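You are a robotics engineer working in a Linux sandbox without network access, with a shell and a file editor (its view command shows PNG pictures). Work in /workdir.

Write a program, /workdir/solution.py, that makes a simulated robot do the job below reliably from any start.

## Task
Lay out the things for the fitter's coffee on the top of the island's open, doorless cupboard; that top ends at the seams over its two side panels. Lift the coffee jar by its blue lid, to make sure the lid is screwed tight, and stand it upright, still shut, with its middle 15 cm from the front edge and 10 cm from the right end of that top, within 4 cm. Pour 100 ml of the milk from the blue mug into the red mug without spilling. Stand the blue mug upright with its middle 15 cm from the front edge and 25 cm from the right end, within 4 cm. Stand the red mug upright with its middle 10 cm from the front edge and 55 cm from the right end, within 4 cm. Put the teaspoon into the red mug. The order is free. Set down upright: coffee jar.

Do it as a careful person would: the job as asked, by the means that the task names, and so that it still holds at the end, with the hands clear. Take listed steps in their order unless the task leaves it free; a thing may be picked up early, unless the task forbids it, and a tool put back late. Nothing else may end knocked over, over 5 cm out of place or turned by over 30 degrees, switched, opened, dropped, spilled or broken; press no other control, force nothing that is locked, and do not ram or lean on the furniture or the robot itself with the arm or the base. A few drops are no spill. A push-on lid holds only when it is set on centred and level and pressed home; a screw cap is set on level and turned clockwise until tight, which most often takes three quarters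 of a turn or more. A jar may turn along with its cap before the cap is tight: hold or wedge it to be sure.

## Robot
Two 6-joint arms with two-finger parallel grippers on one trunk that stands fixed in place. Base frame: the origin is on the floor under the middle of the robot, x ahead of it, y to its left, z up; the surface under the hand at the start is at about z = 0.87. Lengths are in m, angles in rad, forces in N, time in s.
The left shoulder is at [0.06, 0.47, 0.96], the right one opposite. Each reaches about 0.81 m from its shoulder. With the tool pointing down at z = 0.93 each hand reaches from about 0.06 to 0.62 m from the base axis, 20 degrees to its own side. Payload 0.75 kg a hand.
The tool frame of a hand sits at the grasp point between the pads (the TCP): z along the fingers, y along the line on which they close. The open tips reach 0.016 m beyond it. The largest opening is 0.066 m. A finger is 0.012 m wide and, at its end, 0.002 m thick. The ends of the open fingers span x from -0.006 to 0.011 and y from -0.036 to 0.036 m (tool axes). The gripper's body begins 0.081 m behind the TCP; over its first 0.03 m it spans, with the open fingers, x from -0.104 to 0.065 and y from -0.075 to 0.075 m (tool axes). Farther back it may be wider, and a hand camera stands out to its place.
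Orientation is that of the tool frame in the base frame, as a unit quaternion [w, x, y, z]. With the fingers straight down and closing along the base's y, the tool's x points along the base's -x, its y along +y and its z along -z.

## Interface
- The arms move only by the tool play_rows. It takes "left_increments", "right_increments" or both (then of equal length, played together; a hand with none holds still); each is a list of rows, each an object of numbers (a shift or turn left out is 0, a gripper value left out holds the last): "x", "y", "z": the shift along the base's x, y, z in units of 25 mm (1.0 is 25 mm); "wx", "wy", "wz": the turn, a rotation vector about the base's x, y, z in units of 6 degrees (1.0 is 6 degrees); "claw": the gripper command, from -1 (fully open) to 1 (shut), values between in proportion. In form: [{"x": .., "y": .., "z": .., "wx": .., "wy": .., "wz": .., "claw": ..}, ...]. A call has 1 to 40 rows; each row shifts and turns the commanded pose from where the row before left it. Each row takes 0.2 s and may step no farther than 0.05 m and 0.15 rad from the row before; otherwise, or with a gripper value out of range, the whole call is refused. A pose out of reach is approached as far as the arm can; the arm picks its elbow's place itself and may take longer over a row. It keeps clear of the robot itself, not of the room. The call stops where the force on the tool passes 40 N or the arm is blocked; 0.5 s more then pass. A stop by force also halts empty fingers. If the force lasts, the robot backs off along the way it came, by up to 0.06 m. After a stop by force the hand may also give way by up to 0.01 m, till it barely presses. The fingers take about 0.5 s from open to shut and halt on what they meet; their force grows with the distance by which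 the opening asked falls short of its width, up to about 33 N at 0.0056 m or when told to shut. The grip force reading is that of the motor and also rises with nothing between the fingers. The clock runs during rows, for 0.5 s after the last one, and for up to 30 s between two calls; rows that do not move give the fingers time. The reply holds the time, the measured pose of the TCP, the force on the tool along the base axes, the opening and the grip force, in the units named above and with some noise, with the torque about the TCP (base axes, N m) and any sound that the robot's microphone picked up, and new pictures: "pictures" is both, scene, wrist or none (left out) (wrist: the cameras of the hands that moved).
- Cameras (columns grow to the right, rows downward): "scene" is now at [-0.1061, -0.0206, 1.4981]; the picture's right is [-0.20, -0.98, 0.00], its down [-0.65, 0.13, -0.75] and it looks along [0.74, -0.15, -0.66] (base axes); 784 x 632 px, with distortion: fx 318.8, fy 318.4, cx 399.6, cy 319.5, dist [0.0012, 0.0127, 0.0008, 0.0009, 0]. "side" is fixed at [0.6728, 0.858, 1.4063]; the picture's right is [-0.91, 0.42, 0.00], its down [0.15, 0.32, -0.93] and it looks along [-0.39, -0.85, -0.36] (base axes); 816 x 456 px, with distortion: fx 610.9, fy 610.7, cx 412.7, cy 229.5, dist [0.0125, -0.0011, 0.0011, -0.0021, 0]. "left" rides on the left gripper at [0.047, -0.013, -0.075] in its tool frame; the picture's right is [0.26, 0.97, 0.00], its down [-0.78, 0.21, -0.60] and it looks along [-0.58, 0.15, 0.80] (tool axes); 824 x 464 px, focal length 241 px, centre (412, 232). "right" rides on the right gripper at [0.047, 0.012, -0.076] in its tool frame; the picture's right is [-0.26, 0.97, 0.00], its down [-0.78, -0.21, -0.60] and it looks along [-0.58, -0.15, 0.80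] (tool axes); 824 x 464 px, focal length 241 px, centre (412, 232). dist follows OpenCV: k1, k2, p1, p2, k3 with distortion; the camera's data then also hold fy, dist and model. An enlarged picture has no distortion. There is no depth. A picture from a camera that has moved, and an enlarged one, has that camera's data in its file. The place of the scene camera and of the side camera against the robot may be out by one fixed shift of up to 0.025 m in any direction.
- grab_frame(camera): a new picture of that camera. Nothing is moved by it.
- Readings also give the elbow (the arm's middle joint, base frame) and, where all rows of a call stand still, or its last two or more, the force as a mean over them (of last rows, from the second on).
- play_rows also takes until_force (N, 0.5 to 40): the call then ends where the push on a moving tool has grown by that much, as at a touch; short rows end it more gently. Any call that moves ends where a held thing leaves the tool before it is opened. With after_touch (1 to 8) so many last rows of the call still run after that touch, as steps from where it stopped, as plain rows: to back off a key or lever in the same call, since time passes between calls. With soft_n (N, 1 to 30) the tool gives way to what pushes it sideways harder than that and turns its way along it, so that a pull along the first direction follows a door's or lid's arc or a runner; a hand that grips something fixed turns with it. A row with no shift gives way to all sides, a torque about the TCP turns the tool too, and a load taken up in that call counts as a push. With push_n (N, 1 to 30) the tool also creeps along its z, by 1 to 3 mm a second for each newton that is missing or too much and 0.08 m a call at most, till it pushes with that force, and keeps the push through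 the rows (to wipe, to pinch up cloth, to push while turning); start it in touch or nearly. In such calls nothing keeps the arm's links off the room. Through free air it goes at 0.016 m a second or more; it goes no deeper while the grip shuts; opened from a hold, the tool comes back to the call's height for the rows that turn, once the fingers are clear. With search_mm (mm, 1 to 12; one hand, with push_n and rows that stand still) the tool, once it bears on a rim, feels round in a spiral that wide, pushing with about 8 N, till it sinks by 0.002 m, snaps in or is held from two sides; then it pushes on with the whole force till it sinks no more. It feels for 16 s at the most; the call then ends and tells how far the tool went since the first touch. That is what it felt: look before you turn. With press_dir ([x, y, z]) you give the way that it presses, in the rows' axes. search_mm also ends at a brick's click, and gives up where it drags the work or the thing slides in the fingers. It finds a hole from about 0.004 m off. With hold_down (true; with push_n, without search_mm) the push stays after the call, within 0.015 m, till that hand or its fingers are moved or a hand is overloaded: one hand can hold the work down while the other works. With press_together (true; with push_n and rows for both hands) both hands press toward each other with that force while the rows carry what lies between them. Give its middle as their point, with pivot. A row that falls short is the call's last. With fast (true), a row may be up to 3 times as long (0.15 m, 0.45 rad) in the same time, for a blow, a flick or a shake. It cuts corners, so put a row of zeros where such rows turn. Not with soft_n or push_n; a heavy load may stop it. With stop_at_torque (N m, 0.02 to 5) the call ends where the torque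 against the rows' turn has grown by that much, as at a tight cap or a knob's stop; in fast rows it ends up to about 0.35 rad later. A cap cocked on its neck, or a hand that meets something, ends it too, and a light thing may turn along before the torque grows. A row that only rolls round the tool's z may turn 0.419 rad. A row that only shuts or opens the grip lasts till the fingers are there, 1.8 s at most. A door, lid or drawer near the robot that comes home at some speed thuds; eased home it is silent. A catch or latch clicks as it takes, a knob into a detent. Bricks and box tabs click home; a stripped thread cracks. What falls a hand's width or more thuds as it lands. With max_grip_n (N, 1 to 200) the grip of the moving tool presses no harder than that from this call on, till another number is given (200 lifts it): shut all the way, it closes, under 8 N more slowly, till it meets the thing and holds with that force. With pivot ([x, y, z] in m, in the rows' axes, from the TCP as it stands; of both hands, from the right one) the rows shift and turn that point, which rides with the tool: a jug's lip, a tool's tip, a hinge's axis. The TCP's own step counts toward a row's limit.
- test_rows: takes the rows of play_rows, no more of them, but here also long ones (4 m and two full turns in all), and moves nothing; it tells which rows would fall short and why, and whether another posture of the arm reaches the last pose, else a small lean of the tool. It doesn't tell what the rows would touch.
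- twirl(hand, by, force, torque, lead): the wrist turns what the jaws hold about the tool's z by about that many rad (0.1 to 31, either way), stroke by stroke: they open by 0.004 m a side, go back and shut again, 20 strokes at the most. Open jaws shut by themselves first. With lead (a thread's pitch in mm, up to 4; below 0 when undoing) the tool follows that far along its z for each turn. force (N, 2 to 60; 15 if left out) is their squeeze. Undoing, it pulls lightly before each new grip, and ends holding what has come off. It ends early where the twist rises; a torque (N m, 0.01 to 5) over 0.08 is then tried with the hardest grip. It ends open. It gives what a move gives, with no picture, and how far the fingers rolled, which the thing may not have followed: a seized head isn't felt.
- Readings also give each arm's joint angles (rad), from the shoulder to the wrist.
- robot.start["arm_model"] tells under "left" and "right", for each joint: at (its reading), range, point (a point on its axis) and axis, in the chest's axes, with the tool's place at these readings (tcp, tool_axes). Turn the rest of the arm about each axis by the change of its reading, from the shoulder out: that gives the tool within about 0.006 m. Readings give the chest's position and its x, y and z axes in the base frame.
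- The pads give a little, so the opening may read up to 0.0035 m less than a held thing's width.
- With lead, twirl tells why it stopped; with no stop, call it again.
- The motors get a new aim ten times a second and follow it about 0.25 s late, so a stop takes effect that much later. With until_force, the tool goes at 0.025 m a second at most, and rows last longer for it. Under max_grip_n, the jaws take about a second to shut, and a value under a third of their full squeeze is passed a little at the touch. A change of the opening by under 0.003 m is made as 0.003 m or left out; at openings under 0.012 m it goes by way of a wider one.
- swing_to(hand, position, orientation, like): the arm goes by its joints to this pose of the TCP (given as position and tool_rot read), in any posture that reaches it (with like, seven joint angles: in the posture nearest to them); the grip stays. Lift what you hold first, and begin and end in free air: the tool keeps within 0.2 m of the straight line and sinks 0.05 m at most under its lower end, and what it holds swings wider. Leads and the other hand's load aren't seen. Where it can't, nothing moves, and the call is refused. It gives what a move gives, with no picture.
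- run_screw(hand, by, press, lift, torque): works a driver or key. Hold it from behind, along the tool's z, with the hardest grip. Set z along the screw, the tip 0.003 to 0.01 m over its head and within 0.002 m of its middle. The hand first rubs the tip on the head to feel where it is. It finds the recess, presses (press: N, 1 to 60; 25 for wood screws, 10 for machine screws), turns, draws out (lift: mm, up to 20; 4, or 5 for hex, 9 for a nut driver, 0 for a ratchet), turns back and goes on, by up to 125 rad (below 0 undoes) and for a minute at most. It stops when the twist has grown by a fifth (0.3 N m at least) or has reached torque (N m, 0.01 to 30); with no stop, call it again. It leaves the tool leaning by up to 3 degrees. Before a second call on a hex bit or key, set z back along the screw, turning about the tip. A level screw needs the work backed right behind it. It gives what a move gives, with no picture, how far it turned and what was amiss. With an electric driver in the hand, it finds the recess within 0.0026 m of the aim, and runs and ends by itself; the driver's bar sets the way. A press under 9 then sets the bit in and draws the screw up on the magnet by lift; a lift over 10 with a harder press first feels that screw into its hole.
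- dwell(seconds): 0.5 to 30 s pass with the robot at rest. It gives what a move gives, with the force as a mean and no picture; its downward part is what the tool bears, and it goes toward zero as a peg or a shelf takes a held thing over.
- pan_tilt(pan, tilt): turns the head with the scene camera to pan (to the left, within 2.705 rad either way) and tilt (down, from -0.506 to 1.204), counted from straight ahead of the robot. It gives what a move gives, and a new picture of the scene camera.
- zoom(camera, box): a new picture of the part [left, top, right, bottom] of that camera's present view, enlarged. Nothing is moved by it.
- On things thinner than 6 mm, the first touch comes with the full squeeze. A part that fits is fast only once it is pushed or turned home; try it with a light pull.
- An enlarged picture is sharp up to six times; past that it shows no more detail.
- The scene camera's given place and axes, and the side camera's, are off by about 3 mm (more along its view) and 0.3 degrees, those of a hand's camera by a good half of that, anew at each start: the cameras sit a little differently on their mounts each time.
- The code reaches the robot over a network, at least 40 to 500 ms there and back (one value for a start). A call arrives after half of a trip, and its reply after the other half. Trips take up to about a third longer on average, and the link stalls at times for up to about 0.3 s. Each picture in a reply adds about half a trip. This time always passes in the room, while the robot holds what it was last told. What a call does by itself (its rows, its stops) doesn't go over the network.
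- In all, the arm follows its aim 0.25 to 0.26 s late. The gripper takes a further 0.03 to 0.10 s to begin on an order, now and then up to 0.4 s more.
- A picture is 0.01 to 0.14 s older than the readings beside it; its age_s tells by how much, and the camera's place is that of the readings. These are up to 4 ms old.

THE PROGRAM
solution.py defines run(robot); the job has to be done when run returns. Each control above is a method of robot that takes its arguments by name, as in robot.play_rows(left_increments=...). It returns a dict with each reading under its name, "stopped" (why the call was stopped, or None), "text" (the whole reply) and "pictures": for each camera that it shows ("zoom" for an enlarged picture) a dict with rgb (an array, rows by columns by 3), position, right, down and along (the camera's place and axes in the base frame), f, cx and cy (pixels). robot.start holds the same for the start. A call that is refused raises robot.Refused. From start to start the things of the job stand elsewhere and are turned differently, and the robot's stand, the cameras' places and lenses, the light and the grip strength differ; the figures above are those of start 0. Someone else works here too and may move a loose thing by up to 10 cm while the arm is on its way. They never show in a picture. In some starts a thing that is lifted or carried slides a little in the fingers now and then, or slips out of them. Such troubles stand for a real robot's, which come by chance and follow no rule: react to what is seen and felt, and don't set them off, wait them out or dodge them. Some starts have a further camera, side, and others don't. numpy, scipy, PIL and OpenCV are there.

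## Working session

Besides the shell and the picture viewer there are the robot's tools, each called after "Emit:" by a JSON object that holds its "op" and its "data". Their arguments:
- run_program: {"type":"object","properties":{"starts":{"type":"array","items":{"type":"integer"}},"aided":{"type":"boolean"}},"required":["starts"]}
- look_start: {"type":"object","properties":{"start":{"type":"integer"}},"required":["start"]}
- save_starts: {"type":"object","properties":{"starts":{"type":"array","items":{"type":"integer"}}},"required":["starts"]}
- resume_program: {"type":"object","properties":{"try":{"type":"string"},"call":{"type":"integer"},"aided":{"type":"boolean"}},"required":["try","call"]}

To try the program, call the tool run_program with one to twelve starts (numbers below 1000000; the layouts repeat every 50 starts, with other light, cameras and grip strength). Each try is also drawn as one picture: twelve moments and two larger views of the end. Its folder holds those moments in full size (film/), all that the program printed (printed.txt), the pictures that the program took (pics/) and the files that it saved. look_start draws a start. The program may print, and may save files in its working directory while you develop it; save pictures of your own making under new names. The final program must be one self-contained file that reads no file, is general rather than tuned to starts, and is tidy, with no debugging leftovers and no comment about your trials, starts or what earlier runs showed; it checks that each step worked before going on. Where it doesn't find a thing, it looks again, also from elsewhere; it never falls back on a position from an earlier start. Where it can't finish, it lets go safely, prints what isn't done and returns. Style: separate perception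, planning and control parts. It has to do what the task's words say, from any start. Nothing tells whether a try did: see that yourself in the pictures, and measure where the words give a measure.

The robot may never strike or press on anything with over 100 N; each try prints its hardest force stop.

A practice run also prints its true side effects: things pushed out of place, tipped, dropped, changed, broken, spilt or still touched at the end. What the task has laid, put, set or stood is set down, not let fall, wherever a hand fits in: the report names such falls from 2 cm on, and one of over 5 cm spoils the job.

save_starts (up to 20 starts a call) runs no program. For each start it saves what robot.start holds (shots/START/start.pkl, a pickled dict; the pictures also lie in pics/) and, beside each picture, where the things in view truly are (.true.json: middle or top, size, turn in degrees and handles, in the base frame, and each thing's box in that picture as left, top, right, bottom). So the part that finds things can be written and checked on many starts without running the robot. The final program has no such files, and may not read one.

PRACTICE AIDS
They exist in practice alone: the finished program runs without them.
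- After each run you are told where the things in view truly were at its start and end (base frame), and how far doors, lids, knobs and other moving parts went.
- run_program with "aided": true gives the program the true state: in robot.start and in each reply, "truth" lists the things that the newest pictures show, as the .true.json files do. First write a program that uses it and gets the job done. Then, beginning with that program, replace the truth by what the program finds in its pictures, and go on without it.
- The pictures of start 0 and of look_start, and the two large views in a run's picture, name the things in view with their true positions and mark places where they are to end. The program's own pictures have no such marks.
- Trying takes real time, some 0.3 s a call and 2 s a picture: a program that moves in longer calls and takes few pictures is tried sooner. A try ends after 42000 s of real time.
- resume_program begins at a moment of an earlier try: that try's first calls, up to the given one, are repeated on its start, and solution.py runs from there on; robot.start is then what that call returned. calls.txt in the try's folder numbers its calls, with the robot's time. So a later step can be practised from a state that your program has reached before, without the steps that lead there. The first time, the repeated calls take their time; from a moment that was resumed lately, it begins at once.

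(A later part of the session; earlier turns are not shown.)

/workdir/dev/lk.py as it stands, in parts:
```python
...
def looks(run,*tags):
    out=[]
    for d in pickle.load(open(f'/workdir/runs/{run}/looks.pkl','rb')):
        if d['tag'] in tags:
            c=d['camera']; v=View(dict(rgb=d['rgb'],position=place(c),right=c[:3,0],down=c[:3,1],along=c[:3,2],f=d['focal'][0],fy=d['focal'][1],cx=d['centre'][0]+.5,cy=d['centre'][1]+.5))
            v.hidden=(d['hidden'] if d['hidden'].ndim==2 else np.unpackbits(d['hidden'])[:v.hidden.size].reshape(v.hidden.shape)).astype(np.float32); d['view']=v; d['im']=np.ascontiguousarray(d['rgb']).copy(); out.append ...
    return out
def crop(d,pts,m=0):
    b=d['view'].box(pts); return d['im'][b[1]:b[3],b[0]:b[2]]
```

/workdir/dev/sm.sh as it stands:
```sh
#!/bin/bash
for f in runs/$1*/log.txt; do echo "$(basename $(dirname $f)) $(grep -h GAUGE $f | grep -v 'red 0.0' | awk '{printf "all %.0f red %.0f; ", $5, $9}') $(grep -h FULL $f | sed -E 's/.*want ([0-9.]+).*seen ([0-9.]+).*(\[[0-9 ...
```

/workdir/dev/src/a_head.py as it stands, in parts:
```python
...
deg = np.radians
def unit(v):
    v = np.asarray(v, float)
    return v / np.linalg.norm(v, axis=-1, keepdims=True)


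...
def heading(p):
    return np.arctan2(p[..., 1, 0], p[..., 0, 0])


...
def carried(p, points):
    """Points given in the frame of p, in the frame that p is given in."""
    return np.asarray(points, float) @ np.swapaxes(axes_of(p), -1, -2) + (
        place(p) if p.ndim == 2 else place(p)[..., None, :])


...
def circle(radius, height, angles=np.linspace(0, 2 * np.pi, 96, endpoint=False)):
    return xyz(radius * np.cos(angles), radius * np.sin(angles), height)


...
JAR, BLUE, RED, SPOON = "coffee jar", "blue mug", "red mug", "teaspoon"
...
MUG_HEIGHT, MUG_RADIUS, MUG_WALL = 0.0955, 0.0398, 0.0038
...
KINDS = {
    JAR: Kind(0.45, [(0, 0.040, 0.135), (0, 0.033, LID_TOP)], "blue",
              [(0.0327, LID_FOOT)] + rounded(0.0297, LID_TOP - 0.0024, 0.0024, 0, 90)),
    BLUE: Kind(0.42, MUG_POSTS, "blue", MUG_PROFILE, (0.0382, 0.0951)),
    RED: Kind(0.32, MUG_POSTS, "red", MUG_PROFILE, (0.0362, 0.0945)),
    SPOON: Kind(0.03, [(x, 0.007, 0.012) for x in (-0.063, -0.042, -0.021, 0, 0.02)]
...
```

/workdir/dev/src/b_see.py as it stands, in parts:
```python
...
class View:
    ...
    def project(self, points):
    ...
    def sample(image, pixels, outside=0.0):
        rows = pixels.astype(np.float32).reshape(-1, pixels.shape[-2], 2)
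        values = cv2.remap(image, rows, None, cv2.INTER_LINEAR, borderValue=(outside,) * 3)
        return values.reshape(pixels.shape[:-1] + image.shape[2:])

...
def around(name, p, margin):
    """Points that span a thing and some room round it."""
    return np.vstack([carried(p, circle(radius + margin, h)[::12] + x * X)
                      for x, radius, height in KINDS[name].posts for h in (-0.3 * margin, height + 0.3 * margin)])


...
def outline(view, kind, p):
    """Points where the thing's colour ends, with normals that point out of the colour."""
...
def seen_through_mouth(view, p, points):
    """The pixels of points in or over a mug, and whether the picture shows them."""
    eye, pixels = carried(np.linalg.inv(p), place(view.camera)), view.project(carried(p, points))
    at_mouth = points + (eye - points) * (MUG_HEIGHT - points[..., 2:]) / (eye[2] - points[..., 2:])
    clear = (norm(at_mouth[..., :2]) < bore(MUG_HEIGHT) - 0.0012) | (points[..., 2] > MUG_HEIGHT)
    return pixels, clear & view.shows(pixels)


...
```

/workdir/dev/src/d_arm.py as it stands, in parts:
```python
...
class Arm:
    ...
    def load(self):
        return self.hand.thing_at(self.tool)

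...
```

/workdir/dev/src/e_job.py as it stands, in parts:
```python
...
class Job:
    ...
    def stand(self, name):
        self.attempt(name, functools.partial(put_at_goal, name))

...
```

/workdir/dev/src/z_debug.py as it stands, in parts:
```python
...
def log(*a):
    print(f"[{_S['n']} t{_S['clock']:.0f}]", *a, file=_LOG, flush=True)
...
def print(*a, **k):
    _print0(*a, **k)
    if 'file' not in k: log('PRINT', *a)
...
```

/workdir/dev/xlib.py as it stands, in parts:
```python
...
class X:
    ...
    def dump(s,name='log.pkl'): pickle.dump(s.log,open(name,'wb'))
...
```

```bash
cd /workdir; dev/sm.sh 038; grep -n "standing\|PRINT" runs/038_start168/log.txt; grep -B8 -A12 "seen over the red" runs/038_start153/log.txt; sed -n 281,545p dev/src/b_see.py
```

```text
038_start150 all 137 red 109;  want 78.3 seen 79.4 true [81, 0] HELD 0.58  standing 1.00 0.80  force 2 plans 6
038_start153 all 136 red 101;  want 78.6 seen 79.4 true [78, 0] HELD 0.70  standing 0.75 1.00  force 0 plans 8
038_start154 all 148 red 100;  want 75.8 seen 74.9 true [75, 0] HELD 0.40 0.08 0.55  standing 0.58 0.89  force 0 plans 9
038_start160 all 158 red 101;  want 73.6 seen 71.9 true [74, 0] HELD 0.47  standing 1.00 0.80  force 2 plans 9
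038_start161 all 130 red 112;  want 80.1 seen 81.5 true [81, 0] HELD 0.65  standing 0.80 1.00  force 0 plans 7
038_start164 all 148 red 100;  want 75.8 seen 76.3 true [76, 0] HELD 0.61  standing 0.47 0.79  force 0 plans 9
038_start166 all 156 red 97;  want 73.9 seen 72.8 true [72, 0] HELD 0.60  standing 1.00 1.00  force 0 plans 8
038_start167 all 132 red 100;  want 79.7 seen 79.8 true [79, 0] HELD 0.71  standing 0.80 1.00  force 0 plans 6
038_start168 all 139 red 105;  want 77.9 seen 79.3 true [79, 0] HELD 0.40  standing 0.40 0.60 0.45 0.51 0.51 0.55 0.46 0.52  force 0 plans 7
038_start171 all 137 red 100;  want 78.3 seen 78.4 true [79, 0] HELD 0.37  standing 0.40 0.91  force 0 plans 12
038_start175 all 149 red 100;  want 75.6 seen 75.7 true [75, 0] HELD 0.27  standing 1.00 1.00  force 0 plans 7
038_start178 all 155 red 104;  want 74.1 seen 75.8 true [75, 0] HELD 0.29  standing 1.00 1.00  force 0 plans 6
107:[225 t404]  standing 190 0.40
108:[225 t404]  standing 240 0.60
109:[225 t404] PRINT While putting the spoon into the red mug: the spoon can't be seen in the red mug.
113:[242 t448]  standing 170 0.45
114:[242 t448]  standing 250 0.51
115:[242 t448] PRINT While putting the spoon into the red mug: the teaspoon can't be found.
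119:[259 t492]  standing 170 0.51
120:[259 t492]  standing 180 0.55
121:[259 t492] PRINT While putting the spoon into the red mug: the teaspoon can't be found.
125:[276 t536]  standing 170 0.46
126:[276 t536]  standing 250 0.52
127:[276 t536] PRINT While putting the spoon into the red mug: the teaspoon can't be found.
130:[289 t570] PRINT Not done: putting the spoon into the red mug.
[103 t169]  sight blue 0.87 off [-24.3  -3.8   0.6] slant [ 3.3 -1.1  0. ] head 160
[108 t175]   move left [ 2.5 -1.6  0.8] [-0.9 -0.2 -3.1] [-0.4  0.1 -3. ] [-1.   0.9 -1.6] [0.  0.  1.6]
[109 t177]  shut w 5.1 shift [ 0.9 -0.1  0.8]
[111 t178]  hold 0.74 w 5.1 moved [ 0.3 -0.3  3.5] [ 1.3 -0.   0. ]
[111 t178]   path z [ 42 103 120 130 159] tilt [ 4 13 18 29 42]
[113 t182]  hold 0.71 w 5.1 moved [-0.   0.1  0. ] [ 0.1 -0.  -0. ]
[115 t182]  locate True 0.47 off [-40.1  -4.1   4.2] slant [ 5.9 -3.7  1.4] tilt 45.9
[117 t186]  locate False 0.42 off [-40.1  -4.1   4.2] slant [ 5.9 -3.7  1.4] tilt 42.3
[117 t186] PRINT While pouring the milk: the blue mug can't be seen over the red one.
[117 t186] RECOVER [('blue mug', True, 0.0051), (None, False, 0.066)] fit 0.42
[118 t186]   path z [128 125 115 100  40] tilt [42 30 11  0  0]
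[120 t192]  locate False 0.46 off [-40.1  -4.1   4.2] slant [ 5.9 -3.7  1.4] tilt 0.7
[131 t204]  touch exp 0.0 went 19.2 calls 10
[136 t216] survey coffee[148  97]0 red[ 87 540]90 teaspoon[ 56 249]-80 blue[ 56 422]125
[136 t216] PLAN left blue mug Pour lean 10 az 126 end 70.0
[139 t223]  sight blue 0.96 off [-19.7  -1.8   0.5] slant [ 2.5 -2.3 -0. ] head 125
[141 t226]  sight blue 0.95 off [-20.4  -2.5   0.7] slant [ 2.5 -2.4 -0. ] head 125
[145 t232]  shut w 5.2 shift [-0.2 -0.3  1.6]
[147 t234]  hold 0.82 w 5.1 moved [-1.9 -0.   2.9] [ 1.9 -0.2 -0.3]
[147 t234]   path z [ 40  79  90 117] tilt [ 2  8 22 37]
[149 t237]  hold 0.80 w 5.1 moved [0.1 0.  0.1] [ 0.1 -0.  -0. ]
    for reach in (0.015, 0.012, 0.008, 0.006, 0.005, 0.003, 0.002, 0.002, 0.0012, 0.0012):
        centre = carried(p, middle)
        points, normals = outline(view, kind, p)
        pixels, scale = view.project(points), view.scale(centre)
        offsets, weights = colour_edges(view, kind.colour, pixels, normals, np.clip(reach * scale, 2.5, 90))
        shown = view.shows(pixels)
        motions = list(np.eye(3)) + [np.cross(p[:3, k], points - centre) for k in (0, 1)]
        slopes = np.stack([((view.project(points + 1e-5 * m) - pixels) * normals).sum(1) / 1e-5
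                           for m in motions], 1)
        prior = np.r_[carried(guess, middle) - centre, np.cross(p[:3, 2], guess[:3, 2]) @ p[:3, :2]]
        tolerance = max(0.2 * reach * scale, 0.3)
        step = robust_step(slopes, offsets, weights * shown / (4 * tolerance) ** 2, tolerance, prior,
                           np.array([0.03, 0.03, height_sd, tilt_sd, tilt_sd]))
        p = shifted(turned(p, spin(p[:3, :2] @ step[3:]), centre), step[:3])
    fits = shown & (weights > 0.2) & (abs(offsets - slopes @ step) < max(0.0006 * scale, 0.7))
    return p, fits.sum() / max(shown.sum(), 0.7 * len(shown))


def fit_held(view, kind, expected):
    """Like fit_round, for a thing that may have slid down in the fingers."""
    best = (expected, 0.0)
    for slide in (0, 0.01, 0.02, 0.03):
        best = max(best, fit_round(view, kind, shifted(expected, -slide * Z), 0.1, 0.02), key=lambda fit: fit[1])
        if best[1] > 0.6:
            break
    return best


def lookalike_at(view, name, p, world):
    """Whether another thing of the same colour fills the part of the picture where this one would be."""
    pixel = view.project(carried(p, [head_of(name)]))
    return any(view.sample(view.silhouette(carried(q, skin(KINDS[other]))), pixel)[0] > 0.5
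               for other, q in world.without(name).things.items()
               if KINDS[name].colour and KINDS[other].colour == KINDS[name].colour)


def handle_votes(view, name, p, world):
    """For every 5 degrees of heading, how well a handle pointing that way suits the picture."""
    kind = KINDS[name]
    frames = p @ pose(axes=about(Z, deg(np.arange(0, 360, 5.0)) - heading(p)))
    loop = np.vstack([HANDLE, HANDLE + 0.004 * unit(HANDLE - (0.045, 0, 0.055))])
    pixels = view.project(carried(frames, loop))
    body = view.silhouette(carried(p, skin(kind)), 0.001 * view.scale(place(p)))
    clear = view.sample(body, pixels) < 0.5
    votes = clear * (1.5 * view.sample(view.painted(kind.colour), pixels) - 0.5)
    # Against its own mug a handle shows only by its shading.
    light = cv2.GaussianBlur(np.log(view.rgb.sum(2) + 30), (0, 0), 1.0)
    on, left, right = (view.sample(light, view.project(carried(frames, loop + y * Y)))
                       for y in (0, 0.010, -0.010))
    in_front = ~clear & (frames[:, :3, 0] @ (place(view.camera) - place(p)) > 0)[:, None]
    votes += in_front * (0.6 * np.clip((on - np.maximum(left, right)) / 0.15, 0, 1) - 0.15)
    for q in world.without(name, SPOON, STANDING).things.values():
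        if norm(place(q) - place(view.camera)) < norm(place(p) - place(view.camera)):
            votes *= 1 - view.sample(view.silhouette(carried(q, circle(MUG_RADIUS, [[0], [MUG_HEIGHT]]))), pixels)
    return (votes * view.shows(pixels)).sum(1)


def with_handle(p, votes):
    best = deg(5.0 * np.argmax(ndimage.gaussian_filter1d(votes, 1, mode="wrap")))
    return p @ pose(axes=about(Z, best - heading(p)))


def seen_through_mouth(view, p, points):
    """The pixels of points in or over a mug, and whether the picture shows them."""
    eye, pixels = carried(np.linalg.inv(p), place(view.camera)), view.project(carried(p, points))
    at_mouth = points + (eye - points) * (MUG_HEIGHT - points[..., 2:]) / (eye[2] - points[..., 2:])
    clear = (norm(at_mouth[..., :2]) < bore(MUG_HEIGHT) - 0.0012) | (points[..., 2] > MUG_HEIGHT)
    return pixels, clear & view.shows(pixels)


def far_wall(view, p):
    """The inside of a mug's far wall, unrolled: the rows' heights, the light, and what is in view."""
    eye = carried(np.linalg.inv(p), place(view.camera))
    heights = np.arange(0.08, 0.003, -0.00025)[:, None]
    wall = circle(bore(heights), heights, np.arctan2(-eye[1], -eye[0]) + deg(np.arange(-70, 71.0)))
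    pixels, shown = seen_through_mouth(view, p, wall)
    light = np.log(view.sample(view.rgb, pixels).mean(2) + 5)
    return heights[:, 0], ndimage.gaussian_filter1d(light, 2, axis=0), shown


def milk_level_from_afar(view, p):
    """The height at which the dark wall turns into the lighter milk, and how plain that is."""
    heights, light, shown = far_wall(view, p)
    shown = ndimage.minimum_filter1d(shown, 9, axis=0)
    rise = (np.clip(np.gradient(light, axis=0) / 0.02, -1, 1) * shown).sum(1) / (shown.sum(1) + 20)
    plainness = rise - 0.5 * ndimage.median_filter(rise, 41, mode="nearest")
    return heights[np.argmax(plainness)], plainness.max()


def milk_level_from_above(view, p):
    """The height of the milk by the dark band just over it, and how plain that is."""
    (heights, light, shown), k = far_wall(view, p), 24
    shown = shown[:-2 * k] & shown[2 * k:]
    darker = np.clip(np.minimum(light[:-2 * k], light[2 * k:]) - light[k:-k], -0.2, 0.3) / 0.15
    plainness = (darker * shown).sum(1) / (shown.sum(1) + 20)
    return heights[k + np.argmax(plainness)] - 0.0015, plainness.max()


# ---- The spoon -----------------------------------------------------------------------

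def spoon_part(first, last):
    """Points on a stretch of the spoon and just beside it, with weights that sum to 1 and to -1."""
    xs = np.arange(first, last, 0.002)
    half, height = (np.interp(xs, SPOON_LINES[:, 0], SPOON_LINES[:, k]) for k in (1, 2))
    end = SPOON_LINES[-1, 0] * np.sign(first)
    on = np.vstack([xyz(xs, k * np.maximum(half - 0.001, 0), height) for k in (-1, -0.5, 0, 0.5, 1)])
    beside = np.vstack([xyz(xs, k * (half + gap), height) for k in (-1, 1) for gap in (0.003, 0.006)]
                       + [xyz(k * end, np.linspace(-0.003, 0.003, 8), 0.005) for k in (1.04, 1.08)])
    return np.vstack([on, beside]), np.r_[np.full(len(on), 1 / len(on)), np.full(len(beside), -1 / len(beside))]


SPOON_PARTS = (spoon_part(-0.068, 0.023), spoon_part(0.026, 0.069))


def together(matches):
    """A match that is good only if every part matches."""
    return np.prod(np.maximum(matches, 0), 0) ** (1 / len(matches))


def metal(view, scale, valid):
    """1 where the picture has the sharp lights and darks of polished steel, 0 on plain wood."""
    light, shrink = np.log(view.rgb.sum(2) + 30), min(1.0, 500 / scale)
    small, share = (cv2.resize(image, None, fx=shrink, fy=shrink, interpolation=cv2.INTER_AREA)
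                    for image in (light, valid))
    share = (share > 0.99) + 1e-4
    nearby = np.divide(*(ndimage.gaussian_filter(image, 0.02 * scale * shrink) for image in (small * share, share)))
    wood = ndimage.median_filter(np.where(share > 1, small, nearby), max(5, int(0.05 * scale * shrink)))
    contrast = abs(cv2.GaussianBlur(light, (0, 0), 0.6) - cv2.resize(wood, tuple(view.size)))
    size = 2 * int(0.0015 * scale + 0.5) + 1
    contrast = cv2.morphologyEx(np.clip((contrast - 0.1) / 0.3, 0, 1), cv2.MORPH_CLOSE, np.ones((size, size)))
    return (contrast * valid + 0.15 * (1 - valid)).astype(np.float32)


def find_spoon(view, world, near=None, within=0.03):
    """The spoon lying on the top, anywhere or near a pose, and how well it fits."""
    board = grid(np.linspace(0.003, TOP_DEPTH - 0.01, 30), np.linspace(-0.1, TOP_WIDTH - 0.004, 70))
    valid = view.silhouette(carried(world.top, board)) * (1 - view.hidden)
    for name, p in world.without(SPOON).things.items():
        for x, radius, height in KINDS[name].posts:
            post = np.vstack([circle(radius + 0.002, h) for h in np.linspace(0, height, 6)]) + x * X
            valid *= 1 - view.silhouette(carried(p, post))
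    image = metal(view, view.scale(place(near) if near is not None else carried(world.top, (0.1, 0.3, 0))), valid)

    def search_round_about(p, reach):
        parts = [part for part in SPOON_PARTS if view.sample(valid, view.project(carried(p, part[0]))).mean() > 0.6]
        span = (-reach, reach)
        return match_spoon(view, image, parts or SPOON_PARTS, p, np.arange(-20, 21, 4.0), span, span)

    if near is None:
        p, fit = match_spoon(view, image, SPOON_PARTS, world.top, np.arange(0, 360, 4.0),
                             (-0.02, TOP_DEPTH - 0.035), (-0.05, TOP_WIDTH + 0.05))
    else:
        p, fit = search_round_about(near, within)
    # Shadows blur the shape; the bowl is the end with more steel on it.
    either_way = p @ pose(axes=about(Z, np.array([0, np.pi])))
    bowls = view.project(carried(either_way, SPOON_PARTS[1][0][SPOON_PARTS[1][1] > 0]))
    if view.sample(valid, bowls).mean(1).min() > 0.8 and np.diff(view.sample(image, bowls).mean(1))[0] > 0.12:
        p, fit = search_round_about(either_way[1], 0.012)
    return slid_to_handle_end(view, image, valid, p), fit


def slid_to_handle_end(view, image, valid, p):
    """A slanting view leaves the spoon's place along its length vague, but for where its handle ends."""
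    slides = np.arange(-0.03, 0.04, 0.0005)
    pixels = view.project(carried(p, grid(SPOON_LINES[0, 0] + slides, np.linspace(-0.003, 0.003, 7), 0.004)))
    steel, shown = view.sample(image, pixels).mean(1), view.sample(valid, pixels).min(1)
    ahead = ndimage.uniform_filter1d(steel, 11, origin=-5)
    behind = np.r_[0, np.maximum.accumulate(ndimage.uniform_filter1d(steel, 5, origin=2))[:-1]]
    plainness = (ahead - behind) * ndimage.minimum_filter1d(shown, 17)
    return p @ pose(slides[np.argmax(plainness)] * X) if plainness.max() > 0.3 else p


def match_spoon(view, image, parts, frame, yaws, x_range, y_range):
    """The best pose among these turns (in degrees) and shifts of a frame, and how well it fits."""
    step, reach = 0.002, 42
    xs, ys = (np.arange(low - reach * step, high + reach * step, step) for low, high in (x_range, y_range))
    flat = view.sample(image, view.project(carried(frame, grid(xs, ys, 0.008))))

    def part_match(yaw, points, weights):
        cells = np.round((points @ about(Z, yaw).T)[:, :2] / step).astype(int) + reach
        template = np.zeros((2 * reach + 1,) * 2, np.float32)
        np.add.at(template, tuple(cells.T), weights)
        return cv2.matchTemplate(flat, template, cv2.TM_CCORR)

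    best = (-1.0, None)
    for yaw in deg(yaws):
        match = together([part_match(yaw, *part) for part in parts])
        i, j = np.unravel_index(np.argmax(match), match.shape)
        if match[i, j] > best[0]:
            best = (match[i, j], frame @ pose((xs[i + reach], ys[j + reach], 0), about(Z, yaw)))
    return refine_spoon(view, image, parts, best[1])


def refine_spoon(view, image, parts, start):
    image = cv2.GaussianBlur(image, (0, 0), max(0.5, 0.0008 * view.scale(place(start))))

    def posed(v):
        return start @ pose((v[0], v[1], 0), about(Z, v[2] / 0.07))

    def misfit(v):
        return -together([view.sample(image, view.project(carried(posed(v), points))) @ weights
                          for points, weights in parts])

    result = optimize.minimize(misfit, np.zeros(3), method="Nelder-Mead", options=dict(
        initial_simplex=np.vstack([np.zeros(3), 0.002 * np.eye(3)]), xatol=1e-4, fatol=1e-4))
    return posed(result.x), -result.fun


def swung_spoons(p):
    """The poses that a spoon may have come to by swinging and sliding in the pinch."""
    pinch = carried(p, SPOON_PINCH)
    return np.array([shifted(turned(p, about(p[:3, 2], sideways) @ about(p[:3, 1], down), pinch), out * p[:3, 0])
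                     for down in deg(np.arange(-16, 35, 1.5)) for sideways in deg([-2, 0, 2]) for out in (0, 0.008)])


def find_held_spoon(before, view, poses):
    """The pose that best suits the edges which stayed put when the hand moved, and how well it does."""
    slopes = [np.stack(np.gradient(cv2.GaussianBlur(np.log(v.rgb.sum(2) + 60), (0, 0), 0.9)), -1)
              for v in (before, view)]
    alike = (unit(slopes[0] + 1e-9) * unit(slopes[1] + 1e-9)).sum(-1) ** 4
    steady = np.clip((np.minimum(*map(norm, slopes)) * alike - 0.012) / 0.012, 0, 1).astype(np.float32)
    scale = view.scale(place(poses[0]))
    patch = np.ones((2 * int(0.0015 * scale) + 1,) * 2)
    view.hidden = cv2.dilate(view.hidden, patch)
    steady = cv2.morphologyEx(cv2.GaussianBlur(steady * (1 - view.hidden), (0, 0), 1.0), cv2.MORPH_CLOSE, patch)
    rim = view.project(carried(poses, np.vstack([SPOON_LINES[6:], SPOON_LINES[6:] * (1, -1, 1)])))
    outward, tip = rim - rim.mean(1, keepdims=True), [4, 5, 10, 11]

    def share(pixels):
        pixels = np.concatenate(pixels, 1)
        shown = view.shows(pixels)
        return (view.sample(steady, pixels) * shown).sum(1) / (shown.sum(1) + 2)

    inside = [rim - k * outward for k in (0.1, 0.3, 0.5, 0.7)]
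    beside = share([rim + k * scale * unit(outward) for k in (0.002, 0.0035, 0.005)])
    # The handle is steady too; the bowl is that beyond which there is nothing more.
    reach = norm(rim[:, tip].mean(1) - view.project(carried(poses, SPOON_PINCH[None]))[:, 0])
    beyond = (share([ring[:, tip] for ring in inside]) * (reach > reach[:, None] + 0.012 * scale)).max(1)
    fits = share(inside) - 0.6 * beside - beyond
    return poses[np.argmax(fits)], fits.max()


def standing_spoon_votes(view, p):
    """For every 5 degrees of heading, how plainly a straight handle leans that way on the red mug's rim."""
    outward = circle(1, 0, deg(np.arange(0, 360, 2.5)) - heading(p))[:, None]
    slopes = deg([58, 62, 66, 71])[:, None]
    up = (np.cos(slopes) * outward + np.sin(slopes) * Z)[:, :, None]
    on_rim = 0.032 * outward[:, None] + MUG_HEIGHT * Z
    points = (on_rim + np.linspace(-0.046, 0.034, 40)[:, None] * up).reshape(-1, 40, 3)
    pixels, shown = seen_through_mouth(view, p, points)
    scale = view.scale(carried(p, MUG_HEIGHT * Z))
    shown &= spatial.cKDTree(view.project(outline(view, KINDS[RED], p)[0])).query(pixels)[0] > 0.006 * scale
    across = unit(pixels[:, -1] - pixels[:, 0])[:, ::-1] * (scale, -scale)
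    strips = pixels[:, :, None] + np.arange(-0.006, 0.0061, 0.0006)[:, None] * across[:, None, None]
    light = view.sample(cv2.GaussianBlur(np.log(view.rgb.sum(2) + 30), (0, 0), 1.0), strips)
    # In each of eight stretches the handle has two edges that run along it, one of either sign.
    rise = np.median(np.diff(light, axis=2).reshape(len(points), 8, 5, -1), 2)
    edges = np.clip(np.minimum(rise.max(2), -rise.min(2)) / 0.05 - 0.5, 0, 1)
    shown = shown.reshape(-1, 8, 5).all(2)
    return ((edges * shown).sum(1) / np.maximum(shown.sum(1), 5)).reshape(72, -1).max(1)
```

```bash
cd /workdir; for r in 031 032 033 034 035 036 037 038; do dev/sm.sh $r; done | awk '{print $3, $5, $7, $9, $11}' | tr -d ';[,' | awk 'NF==5 && $1>0{printf "%s/%s/%+.0f ", $1, $2, $5-$3}'; echo; grep -h "level\|GAUGE" runs/038_start161/log.txt runs/038_start150/log.txt runs/038_start166/log.txt; cat dev/lk.py | head -30
```

```text
149/101/+0 160/110/+2 156/104/+1 158/105/+0 138/98/-2 139/101/+1 138/109/+3 160/105/+1 132/100/+0 139/98/-2 161/96/-2 135/109/+1 161/106/+0 138/100/-1 153/101/+0 145/100/-0 137/100/-1 150/102/-0 153/100/-1 151/105/+1 157/103/+0 159/100/-0 141/104/+0 155/100/-0 134/100/-1 158/109/+2 153/102/-1 141/106/+0 149/101/-1 132/100/+0 147/104/+1 133/100/-0 153/100/-0 161/106/+1 157/101/-1 157/97/-2 143/105/+0 162/105/+0 162/107/+1 137/109/+3 136/101/-1 148/100/-1 158/101/+0 130/112/+1 148/100/+0 156/97/-2 132/100/-1 139/105/+1 137/100/+1 149/100/-1 155/104/+1 
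[106 t199]  level 41.5 plain 0.69 ml 132
[106 t199]  level 40.5 plain 0.85 ml 128
[106 t199] GAUGE all 130.1208658628731 blue 130.1208658628731 red 0.0
[146 t281]  level 80.0 plain 0.06 ml 282
[146 t281]  level 11.0 plain 0.82 ml 18
[150 t292]  level 36.2 plain 0.77 ml 112
[150 t292]  level 36.0 plain 0.66 ml 111
[150 t292] GAUGE all 130.1208658628731 blue 18.455620955308646 red 111.66524490756446
[99 t161]  level 43.0 plain 0.74 ml 138
[99 t161]  level 42.7 plain 0.65 ml 137
[99 t161] GAUGE all 137.24797525829794 blue 137.24797525829794 red 0.0
[139 t240]  level 14.2 plain 0.63 ml 30
[139 t240]  level 13.2 plain 1.28 ml 27
[143 t251]  level 37.2 plain 0.73 ml 116
[143 t251]  level 36.7 plain 0.80 ml 114
[143 t251] GAUGE all 137.24797525829794 blue 28.337721076402374 red 108.91025418189557
[152 t228]  level 48.2 plain 0.79 ml 158
[152 t228]  level 47.5 plain 0.95 ml 155
[152 t228] GAUGE all 156.3319894704336 blue 156.3319894704336 red 0.0
[196 t306]  level 23.0 plain 0.72 ml 63
[196 t306]  level 21.5 plain 0.78 ml 57
[200 t316]  level 31.5 plain 0.68 ml 94
[200 t316]  level 31.5 plain 0.61 ml 94
[200 t316] GAUGE all 156.3319894704336 blue 59.72713065562644 red 96.60485881480716
import sys,pickle,glob,time
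for f in 'a_head b_see c_plan d_arm e_job'.split(): exec(open(f'/workdir/dev/src/{f}.py').read())
sys.path.insert(0,'/workdir/dev'); import vz
np.set_printoptions(precision=1,suppress=True,linewidth=200)
def looks(run,*tags):
    out=[]
    for d in pickle.load(open(f'/workdir/runs/{run}/looks.pkl','rb')):
        if d['tag'] in tags:
            c=d['camera']; v=View(dict(rgb=d['rgb'],position=place(c),right=c[:3,0],down=c[:3,1],along=c[:3,2],f=d['focal'][0],fy=d['focal'][1],cx=d['centre'][0]+.5,cy=d['centre'][1]+.5))
            v.hidden=(d['hidden'] if d['hidden'].ndim==2 else np.unpackbits(d['hidden'])[:v.hidden.size].reshape(v.hidden.shape)).astype(np.float32); d['view']=v; d['im']=np.ascontiguousarray(d['rgb']).copy(); out.append(d)
    return out
def crop(d,pts,m=0):
    b=d['view'].box(pts); return d['im'][b[1]:b[3],b[0]:b[2]]
```

```bash
cd /workdir; cat dev/t_stand.py; cat dev/vz.py; cat > /tmp/v.py <<'EOF'
exec(open('/workdir/dev/lk.py').read())
ims=[]
for run in ('038_start168','038_start164','038_start171'):
    for d in looks(run,'standing')[:2]:
        im=crop(d,around(RED,d['p'],0.03)); ims.append(cv2.resize(im,(400,int(400*im.shape[0]/im.shape[1])))[:420])
H=max(i.shape[0] for i in ims); ims=[np.pad(i,((0,H-i.shape[0]),(0,0),(0,0))) for i in ims]
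cv2.imwrite('/tmp/a.png',np.vstack([np.hstack(ims[0::2]),np.hstack(ims[1::2])])[...,::-1])
EOF
python3 /tmp/v.py
```

```text
exec(open('dev/lk.py').read())
for r in sys.argv[1:]:
    for tag in ('standing','level'):
        L=looks(r,tag); V=[standing_spoon_votes(d['view'],d['p']) for d in L]
        print(r,tag,[f"{5*np.argmax(a+b)} {(a+b).max()/2:.2f} ({a.max():.1f} {b.max():.1f})" for a,b in zip(V[::2],V[1::2])])
import cv2, numpy as np, json, pickle
def load(path):
    c=json.load(open(path+'.json')); c={k:(np.array(v) if isinstance(v,list) else v) for k,v in c.items()}
    c['rgb']=cv2.imread(path+'.png')[:,:,::-1].copy(); return c
def proj(c,P):
    d=np.atleast_2d(P)-c['position']; z=d@c['along']; x=d@c['right']/z; y=d@c['down']/z
    if 'dist' in c:
        k1,k2,p1,p2,k3=c['dist']; r=x*x+y*y; g=1+k1*r+k2*r*r+k3*r**3
        x,y=x*g+2*p1*x*y+p2*(r+2*x*x),y*g+p1*(r+2*y*y)+2*p2*x*y
    return np.c_[c['f']*x+c['cx'],c.get('fy',c['f'])*y+c['cy']]
def circ(c,r,z,n=90):
    a=np.linspace(0,2*np.pi,n); return np.c_[c[0]+r*np.cos(a),c[1]+r*np.sin(a),np.full(n,z)]
def draw(im,uv,col=(0,255,0),s=1):
    cv2.polylines(im,[np.round(((uv+0.5)*s-0.5)*16).astype(np.int32)],False,col,1,cv2.LINE_AA,4)
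def axis(t):
    y=np.radians(t['yaw']); return np.array(t['centre'][:2])-0.019*np.array([np.cos(y),np.sin(y)])
def grid(ims,n,path,h=None):
    if h: ims=[cv2.resize(i,None,fx=h/i.shape[0],fy=h/i.shape[0],interpolation=cv2.INTER_AREA) for i in ims]
    H=max(i.shape[0] for i in ims); W=max(i.shape[1] for i in ims)
    ims=[cv2.copyMakeBorder(i,0,H-i.shape[0],0,W-i.shape[1],0) for i in ims]
    while len(ims)%n: ims.append(ims[0]*0)
    cv2.imwrite(path,np.vstack([np.hstack(ims[i:i+n]) for i in range(0,len(ims),n)])[:,:,::-1])
def plot(series,W=600,H=170,title=''):
    im=np.full((H,W,3),255,np.uint8); xs=np.concatenate([np.asarray(s[0],float) for s in series]); ys=np.concatenate([np.asarray(s[1],float) for s in series])
    x0,x1,y0,y1=xs.min(),xs.max()+1e-9,np.nanmin(ys),np.nanmax(ys)+1e-9
    f=lambda x,y:np.c_[40+(np.asarray(x)-x0)/(x1-x0)*(W-50),H-15-(np.asarray(y)-y0)/(y1-y0)*(H-25)]
    def ticks(a,b,n):
        s=10**np.floor(np.log10((b-a)/n)); s*=[k for k in(1,2,5,10) if (b-a)/(s*k)<=n][0]; return np.arange(np.ceil(a/s)*s,b,s)
    for y in ticks(y0,y1,7):
        v=int(f([x0],[y])[0,1]); cv2.line(im,(40,v),(W,v),(220,220,220)); cv2.putText(im,f'{y:.4g}',(0,v+4),0,0.35,(0,0,0))
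    for x in ticks(x0,x1,12):
        v=int(f([x],[y0])[0,0]); cv2.line(im,(v,0),(v,H-15),(230,230,230)); cv2.putText(im,f'{x:.4g}',(v-8,H-3),0,0.35,(0,0,0))
    for s,c in zip(series,[(0,0,255),(255,0,0),(0,150,0),(200,0,200),(0,170,200),(0,0,0)]*5):
        uv=f(s[0],s[1]); uv=uv[np.isfinite(uv).all(1)]
        if len(s)<3: draw(im,uv,c)
        if len(uv)<200 or len(s)>2:
            for u in uv: cv2.circle(im,tuple(u.astype(int)),2,c,-1)
    cv2.putText(im,title,(45,12),0,0.4,(0,0,0)); return im
```

View /tmp/a.png

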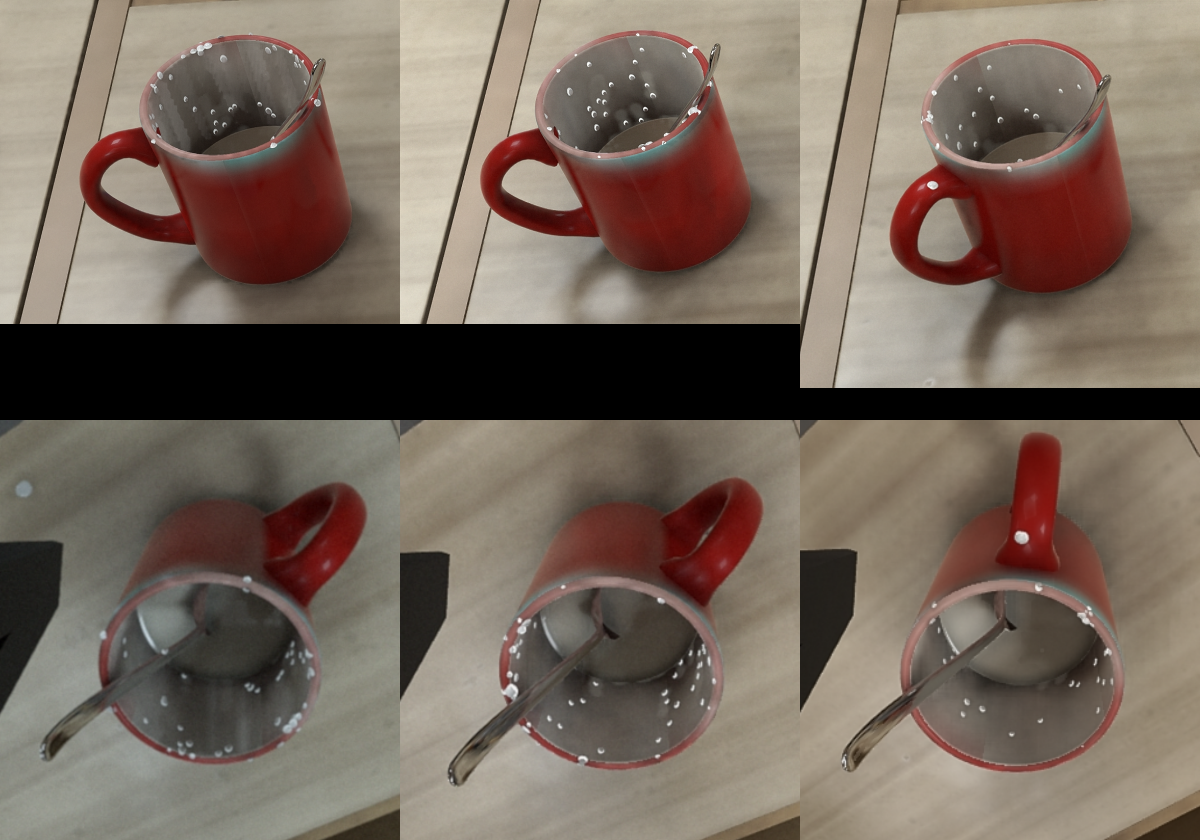

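```bash
cd /workdir; cat > /tmp/v.py <<'EOF'
exec(open('/workdir/dev/lk.py').read())
import os
def votes(view,p,thr=0.05,slopes=(58,62,66,71),span=(-0.046,0.034),n=8,sig=1.0,stride=1):
    outward = circle(1, 0, deg(np.arange(0, 360, 2.5)) - heading(p))[:, None]
    slopes = deg(slopes)[:, None]
    up = (np.cos(slopes) * outward + np.sin(slopes) * Z)[:, :, None]
    on_rim = 0.032 * outward[:, None] + MUG_HEIGHT * Z
    points = (on_rim + np.linspace(*span, 5*n)[:, None] * up).reshape(-1, 5*n, 3)
    pixels, shown = seen_through_mouth(view, p, points)
    scale = view.scale(carried(p, MUG_HEIGHT * Z))
    shown &= spatial.cKDTree(view.project(outline(view, KINDS[RED], p)[0])).query(pixels)[0] > 0.006 * scale
    across = unit(pixels[:, -1] - pixels[:, 0])[:, ::-1] * (scale, -scale)
    strips = pixels[:, :, None] + np.arange(-0.006, 0.0061, 0.0006)[:, None] * across[:, None, None]
    light = view.sample(cv2.GaussianBlur(np.log(view.rgb.sum(2) + 30), (0, 0), sig), strips)
    d=light[:,:,stride:]-light[:,:,:-stride]
    rise = np.median(d.reshape(len(points), n, 5, -1), 2)
    shown = shown.reshape(-1, n, 5).all(2)
    out=[]
    for t in thr:
        edges = np.clip(np.minimum(rise.max(2), -rise.min(2)) / t - 0.5, 0, 1)
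        out.append(((edges * shown).sum(1) / np.maximum(shown.sum(1), 5)).reshape(72, -1).max(1))
    return np.array(out)
V={'s1':dict(thr=(0.05,0.04,0.03)),'s2':dict(thr=(0.09,0.07,0.055),stride=2),'s3':dict(thr=(0.13,0.1,0.08),stride=3)}
R={k:{'standing':[],'level':[]} for k in V}; names={'standing':[],'level':[]}
for f in sorted(glob.glob('/workdir/runs/03[4-8]*/looks.pkl')):
    run=f.split('/')[-2]
    if run in('036_start113','036_start125'): continue
    for tag in names:
        L=looks(run,tag)
        if tag=='level': L=L[4:6]
        for a,b in zip(L[::2],L[1::2]):
            names[tag].append(run)
            for k,kw in V.items(): R[k][tag].append(np.maximum(votes(a['view'],a['p'],**kw),votes(b['view'],b['p'],**kw)).max(1))
np.set_printoptions(precision=2)
print(len(names['standing']),len(names['level']))
for k in V:
    P,N=np.array(R[k]['standing']),np.array(R[k]['level'])
    for i,t in enumerate(V[k]['thr']): print(k,t,'pos',np.sort(P[:,i])[:7],'neg',np.sort(N[:,i])[::-1][:6], names['level'][np.argmax(N[:,i])])
EOF
python3 /tmp/v.py
```

```text
41 36
s1 0.05 pos [0.51 0.52 0.55 0.6  0.6  0.6  0.66] neg [0.6  0.55 0.51 0.47 0.46 0.45] 035_start27
s1 0.04 pos [0.59 0.61 0.61 0.62 0.66 0.72 0.73] neg [0.6  0.6  0.6  0.57 0.55 0.52] 035_start27
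s1 0.03 pos [0.71 0.72 0.75 0.75 0.84 0.84 0.85] neg [0.7  0.67 0.66 0.6  0.6  0.6 ] 036_start102
s2 0.09 pos [0.45 0.48 0.49 0.52 0.55 0.57 0.58] neg [0.6  0.6  0.57 0.53 0.49 0.45] 035_start27
s2 0.07 pos [0.54 0.58 0.6  0.6  0.64 0.64 0.7 ] neg [0.6  0.6  0.6  0.6  0.55 0.54] 034_start21
s2 0.055 pos [0.65 0.66 0.7  0.73 0.74 0.74 0.81] neg [0.67 0.64 0.6  0.6  0.6  0.6 ] 036_start102
s3 0.13 pos [0.41 0.43 0.46 0.46 0.48 0.5  0.5 ] neg [0.6  0.55 0.5  0.46 0.43 0.4 ] 036_start108
s3 0.1 pos [0.52 0.52 0.55 0.57 0.59 0.6  0.6 ] neg [0.6  0.6  0.6  0.5  0.5  0.49] 034_start21
s3 0.08 pos [0.6  0.6  0.63 0.64 0.64 0.66 0.67] neg [0.6  0.6  0.6  0.6  0.56 0.56] 034_start21
```

```bash
cd /workdir; cat > /tmp/v.py <<'EOF'
exec(open('/workdir/dev/lk.py').read())
def raw(view,p,slopes=(54,58,62,66,71),span=(-0.046,0.034),n=8,sig=1.0):
    outward = circle(1, 0, deg(np.arange(0, 360, 2.5)) - heading(p))[:, None]
    slopes = deg(slopes)[:, None]
    up = (np.cos(slopes) * outward + np.sin(slopes) * Z)[:, :, None]
    on_rim = 0.032 * outward[:, None] + MUG_HEIGHT * Z
    points = (on_rim + np.linspace(*span, 5*n)[:, None] * up).reshape(-1, 5*n, 3)
    pixels, shown = seen_through_mouth(view, p, points)
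    scale = view.scale(carried(p, MUG_HEIGHT * Z))
    shown &= spatial.cKDTree(view.project(outline(view, KINDS[RED], p)[0])).query(pixels)[0] > 0.006 * scale
    across = unit(pixels[:, -1] - pixels[:, 0])[:, ::-1] * (scale, -scale)
    strips = pixels[:, :, None] + np.arange(-0.006, 0.0061, 0.0006)[:, None] * across[:, None, None]
    light = view.sample(cv2.GaussianBlur(np.log(view.rgb.sum(2) + 30), (0, 0), sig), strips)
    rise = np.median(np.diff(light,axis=2).reshape(len(points), n, 5, -1), 2)
    return np.minimum(rise.max(2), -rise.min(2)).reshape(144,-1,n), shown.reshape(-1, n, 5).all(2).reshape(144,-1,n)
D={'standing':[],'level':[]}
for f in sorted(glob.glob('/workdir/runs/03[1-8]*/looks.pkl')):
    run=f.split('/')[-2]
    if run in('036_start113','036_start125'): continue
    for tag in D:
        L=looks(run,tag)
        if tag=='level': L=L[4:6]
        for a,b in zip(L[::2],L[1::2]):
            D[tag].append((run,raw(a['view'],a['p']),raw(b['view'],b['p']),a.get('truth')))
pickle.dump(D,open('/tmp/stand.pkl','wb')); print(len(D['standing']),len(D['level']))
EOF
python3 /tmp/v.py; cat > /tmp/w.py <<'EOF'
import pickle,numpy as np
from scipy import ndimage
np.set_printoptions(precision=2,linewidth=200)
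D=pickle.load(open('/tmp/stand.pkl','rb'))
D['standing']=[d for d in D['standing'] if d[3] is None or d[3]['centre'][2]>0.92]
def E(r,t): return np.clip(r/t-0.5,0,1)
def part(e,s,sl,m): return (e[...,sl]*s[...,sl]).sum(-1)/np.maximum(s[...,sl].sum(-1),m)
def old(r,s,t): return part(E(r,t),s,slice(0,8),5)
def upper(r,s,t): return part(E(r,t),s,slice(5,8),2)
def geo(r,s,t): return np.sqrt(upper(r,s,t)*part(E(r,t),s,slice(0,5),2))
def geo2(r,s,t): return np.sqrt(upper(r,s,t)*old(r,s,t))
def m72(v): return v.max(1).reshape(72,2).max(1)
for f in (old,upper,geo,geo2):
  for comb in ('max','mean','hand'):
    for t in (0.05,0.035,0.025):
        def sc(d):
            a,b=m72(f(*d[1],t)),m72(f(*d[2],t))
            return {'max':np.maximum(a,b),'mean':(ndimage.maximum_filter1d(a,3,mode='wrap')+b)/2,'hand':b}[comb].max()
        P,N=[np.array([sc(d) for d in D[k]]) for k in D]
        print(f.__name__,comb,t,'pos',np.sort(P)[:6],'neg',np.sort(N)[::-1][:5],D['standing'][np.argmin(P)][0],D['level'][np.argmax(N)][0])
EOF
python3 /tmp/w.py
```

```text
62 50
old max 0.05 pos [0.51 0.59 0.6  0.62 0.65 0.66] neg [0.6  0.6  0.56 0.55 0.51] 038_start168 033_start53
old max 0.035 pos [0.67 0.75 0.76 0.77 0.79 0.8 ] neg [0.63 0.6  0.6  0.6  0.6 ] 038_start168 037_start113
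old max 0.025 pos [0.8  0.82 0.85 0.87 0.91 0.91] neg [0.77 0.77 0.75 0.74 0.72] 038_start168 036_start105
old mean 0.05 pos [0.41 0.42 0.43 0.45 0.46 0.48] neg [0.49 0.4  0.35 0.35 0.34] 038_start168 035_start27
old mean 0.035 pos [0.53 0.54 0.56 0.57 0.57 0.58] neg [0.56 0.45 0.45 0.45 0.43] 034_start22 035_start27
old mean 0.025 pos [0.61 0.65 0.65 0.65 0.67 0.67] neg [0.6  0.58 0.58 0.57 0.57] 032_start68 035_start27
old hand 0.05 pos [0.51 0.59 0.6  0.62 0.65 0.66] neg [0.51 0.44 0.44 0.4  0.4 ] 038_start168 034_start21
old hand 0.035 pos [0.67 0.75 0.76 0.77 0.79 0.8 ] neg [0.6  0.55 0.53 0.52 0.5 ] 038_start168 034_start21
old hand 0.025 pos [0.77 0.8  0.82 0.85 0.87 0.9 ] neg [0.75 0.61 0.6  0.6  0.6 ] 038_start168 037_start113
upper max 0.05 pos [1. 1. 1. 1. 1. 1.] neg [1. 1. 1. 1. 1.] 031_start60 031_start60
upper max 0.035 pos [1. 1. 1. 1. 1. 1.] neg [1. 1. 1. 1. 1.] 031_start60 031_start60
upper max 0.025 pos [1. 1. 1. 1. 1. 1.] neg [1. 1. 1. 1. 1.] 031_start60 031_start60
upper mean 0.05 pos [0.5 0.5 0.5 0.5 0.5 0.5] neg [0.6  0.58 0.52 0.52 0.5 ] 032_start50 031_start60
upper mean 0.035 pos [0.5  0.5  0.5  0.5  0.53 0.62] neg [0.75 0.7  0.68 0.66 0.58] 032_start50 036_start102
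upper mean 0.025 pos [0.5  0.54 0.56 0.61 0.62 0.72] neg [0.75 0.75 0.75 0.75 0.74] 036_start107 031_start60
upper hand 0.05 pos [0.95 0.95 1.   1.   1.   1.  ] neg [1.   1.   0.51 0.5  0.5 ] 036_start109 031_start60
upper hand 0.035 pos [1. 1. 1. 1. 1. 1.] neg [1.   1.   0.77 0.63 0.62] 031_start60 031_start60
upper hand 0.025 pos [1. 1. 1. 1. 1. 1.] neg [1.   1.   1.   0.95 0.87] 031_start60 031_start60
geo max 0.05 pos [0.52 0.53 0.55 0.58 0.62 0.63] neg [0.57 0.38 0.37 0.36 0.35] 038_start168 032_start50
geo max 0.035 pos [0.71 0.72 0.73 0.79 0.8  0.81] neg [0.67 0.5  0.5  0.49 0.47] 038_start168 032_start50
geo max 0.025 pos [0.79 0.85 0.88 0.9  0.93 0.93] neg [0.73 0.71 0.68 0.61 0.56] 038_start168 037_start113
geo mean 0.05 pos [0.26 0.26 0.31 0.31 0.32 0.42] neg [0.29 0.19 0.18 0.18 0.18] 038_start168 032_start50
geo mean 0.035 pos [0.35 0.37 0.39 0.39 0.41 0.46] neg [0.36 0.34 0.25 0.25 0.24] 038_start168 037_start113
geo mean 0.025 pos [0.39 0.44 0.45 0.48 0.48 0.5 ] neg [0.57 0.35 0.34 0.3  0.29] 038_start168 037_start113
geo hand 0.05 pos [0.2  0.24 0.28 0.42 0.52 0.53] neg [0.37 0.36 0.35 0.29 0.27] 037_start113 037_start163
geo hand 0.035 pos [0.37 0.4  0.49 0.6  0.71 0.71] neg [0.49 0.47 0.4  0.39 0.39] 037_start113 037_start113
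geo hand 0.025 pos [0.51 0.58 0.67 0.68 0.71 0.71] neg [0.73 0.61 0.49 0.47 0.44] 037_start113 037_start113
geo2 max 0.05 pos [0.71 0.72 0.73 0.74 0.77 0.78] neg [0.77 0.72 0.72 0.63 0.63] 038_start168 033_start53
geo2 max 0.035 pos [0.82 0.83 0.83 0.86 0.87 0.88] neg [0.77 0.77 0.77 0.77 0.7 ] 038_start168 032_start54
geo2 max 0.025 pos [0.86 0.9  0.92 0.93 0.95 0.95] neg [0.77 0.77 0.77 0.77 0.77] 038_start168 032_start54
geo2 mean 0.05 pos [0.47 0.5  0.5  0.5  0.5  0.5 ] neg [0.41 0.39 0.38 0.36 0.36] 038_start164 036_start102
geo2 mean 0.035 pos [0.5  0.5  0.5  0.5  0.5  0.55] neg [0.54 0.44 0.43 0.4  0.39] 032_start50 036_start102
geo2 mean 0.025 pos [0.5 0.5 0.5 0.5 0.5 0.6] neg [0.58 0.57 0.47 0.47 0.47] 032_start50 036_start102
geo2 hand 0.05 pos [0.6  0.6  0.63 0.63 0.7  0.71] neg [0.59 0.58 0.45 0.41 0.41] 036_start109 038_start160
geo2 hand 0.035 pos [0.63 0.63 0.63 0.63 0.71 0.71] neg [0.63 0.58 0.52 0.5  0.49] 033_start66 038_start160
geo2 hand 0.025 pos [0.63 0.63 0.68 0.68 0.71 0.71] neg [0.72 0.67 0.63 0.63 0.6 ] 037_start113 037_start113
```

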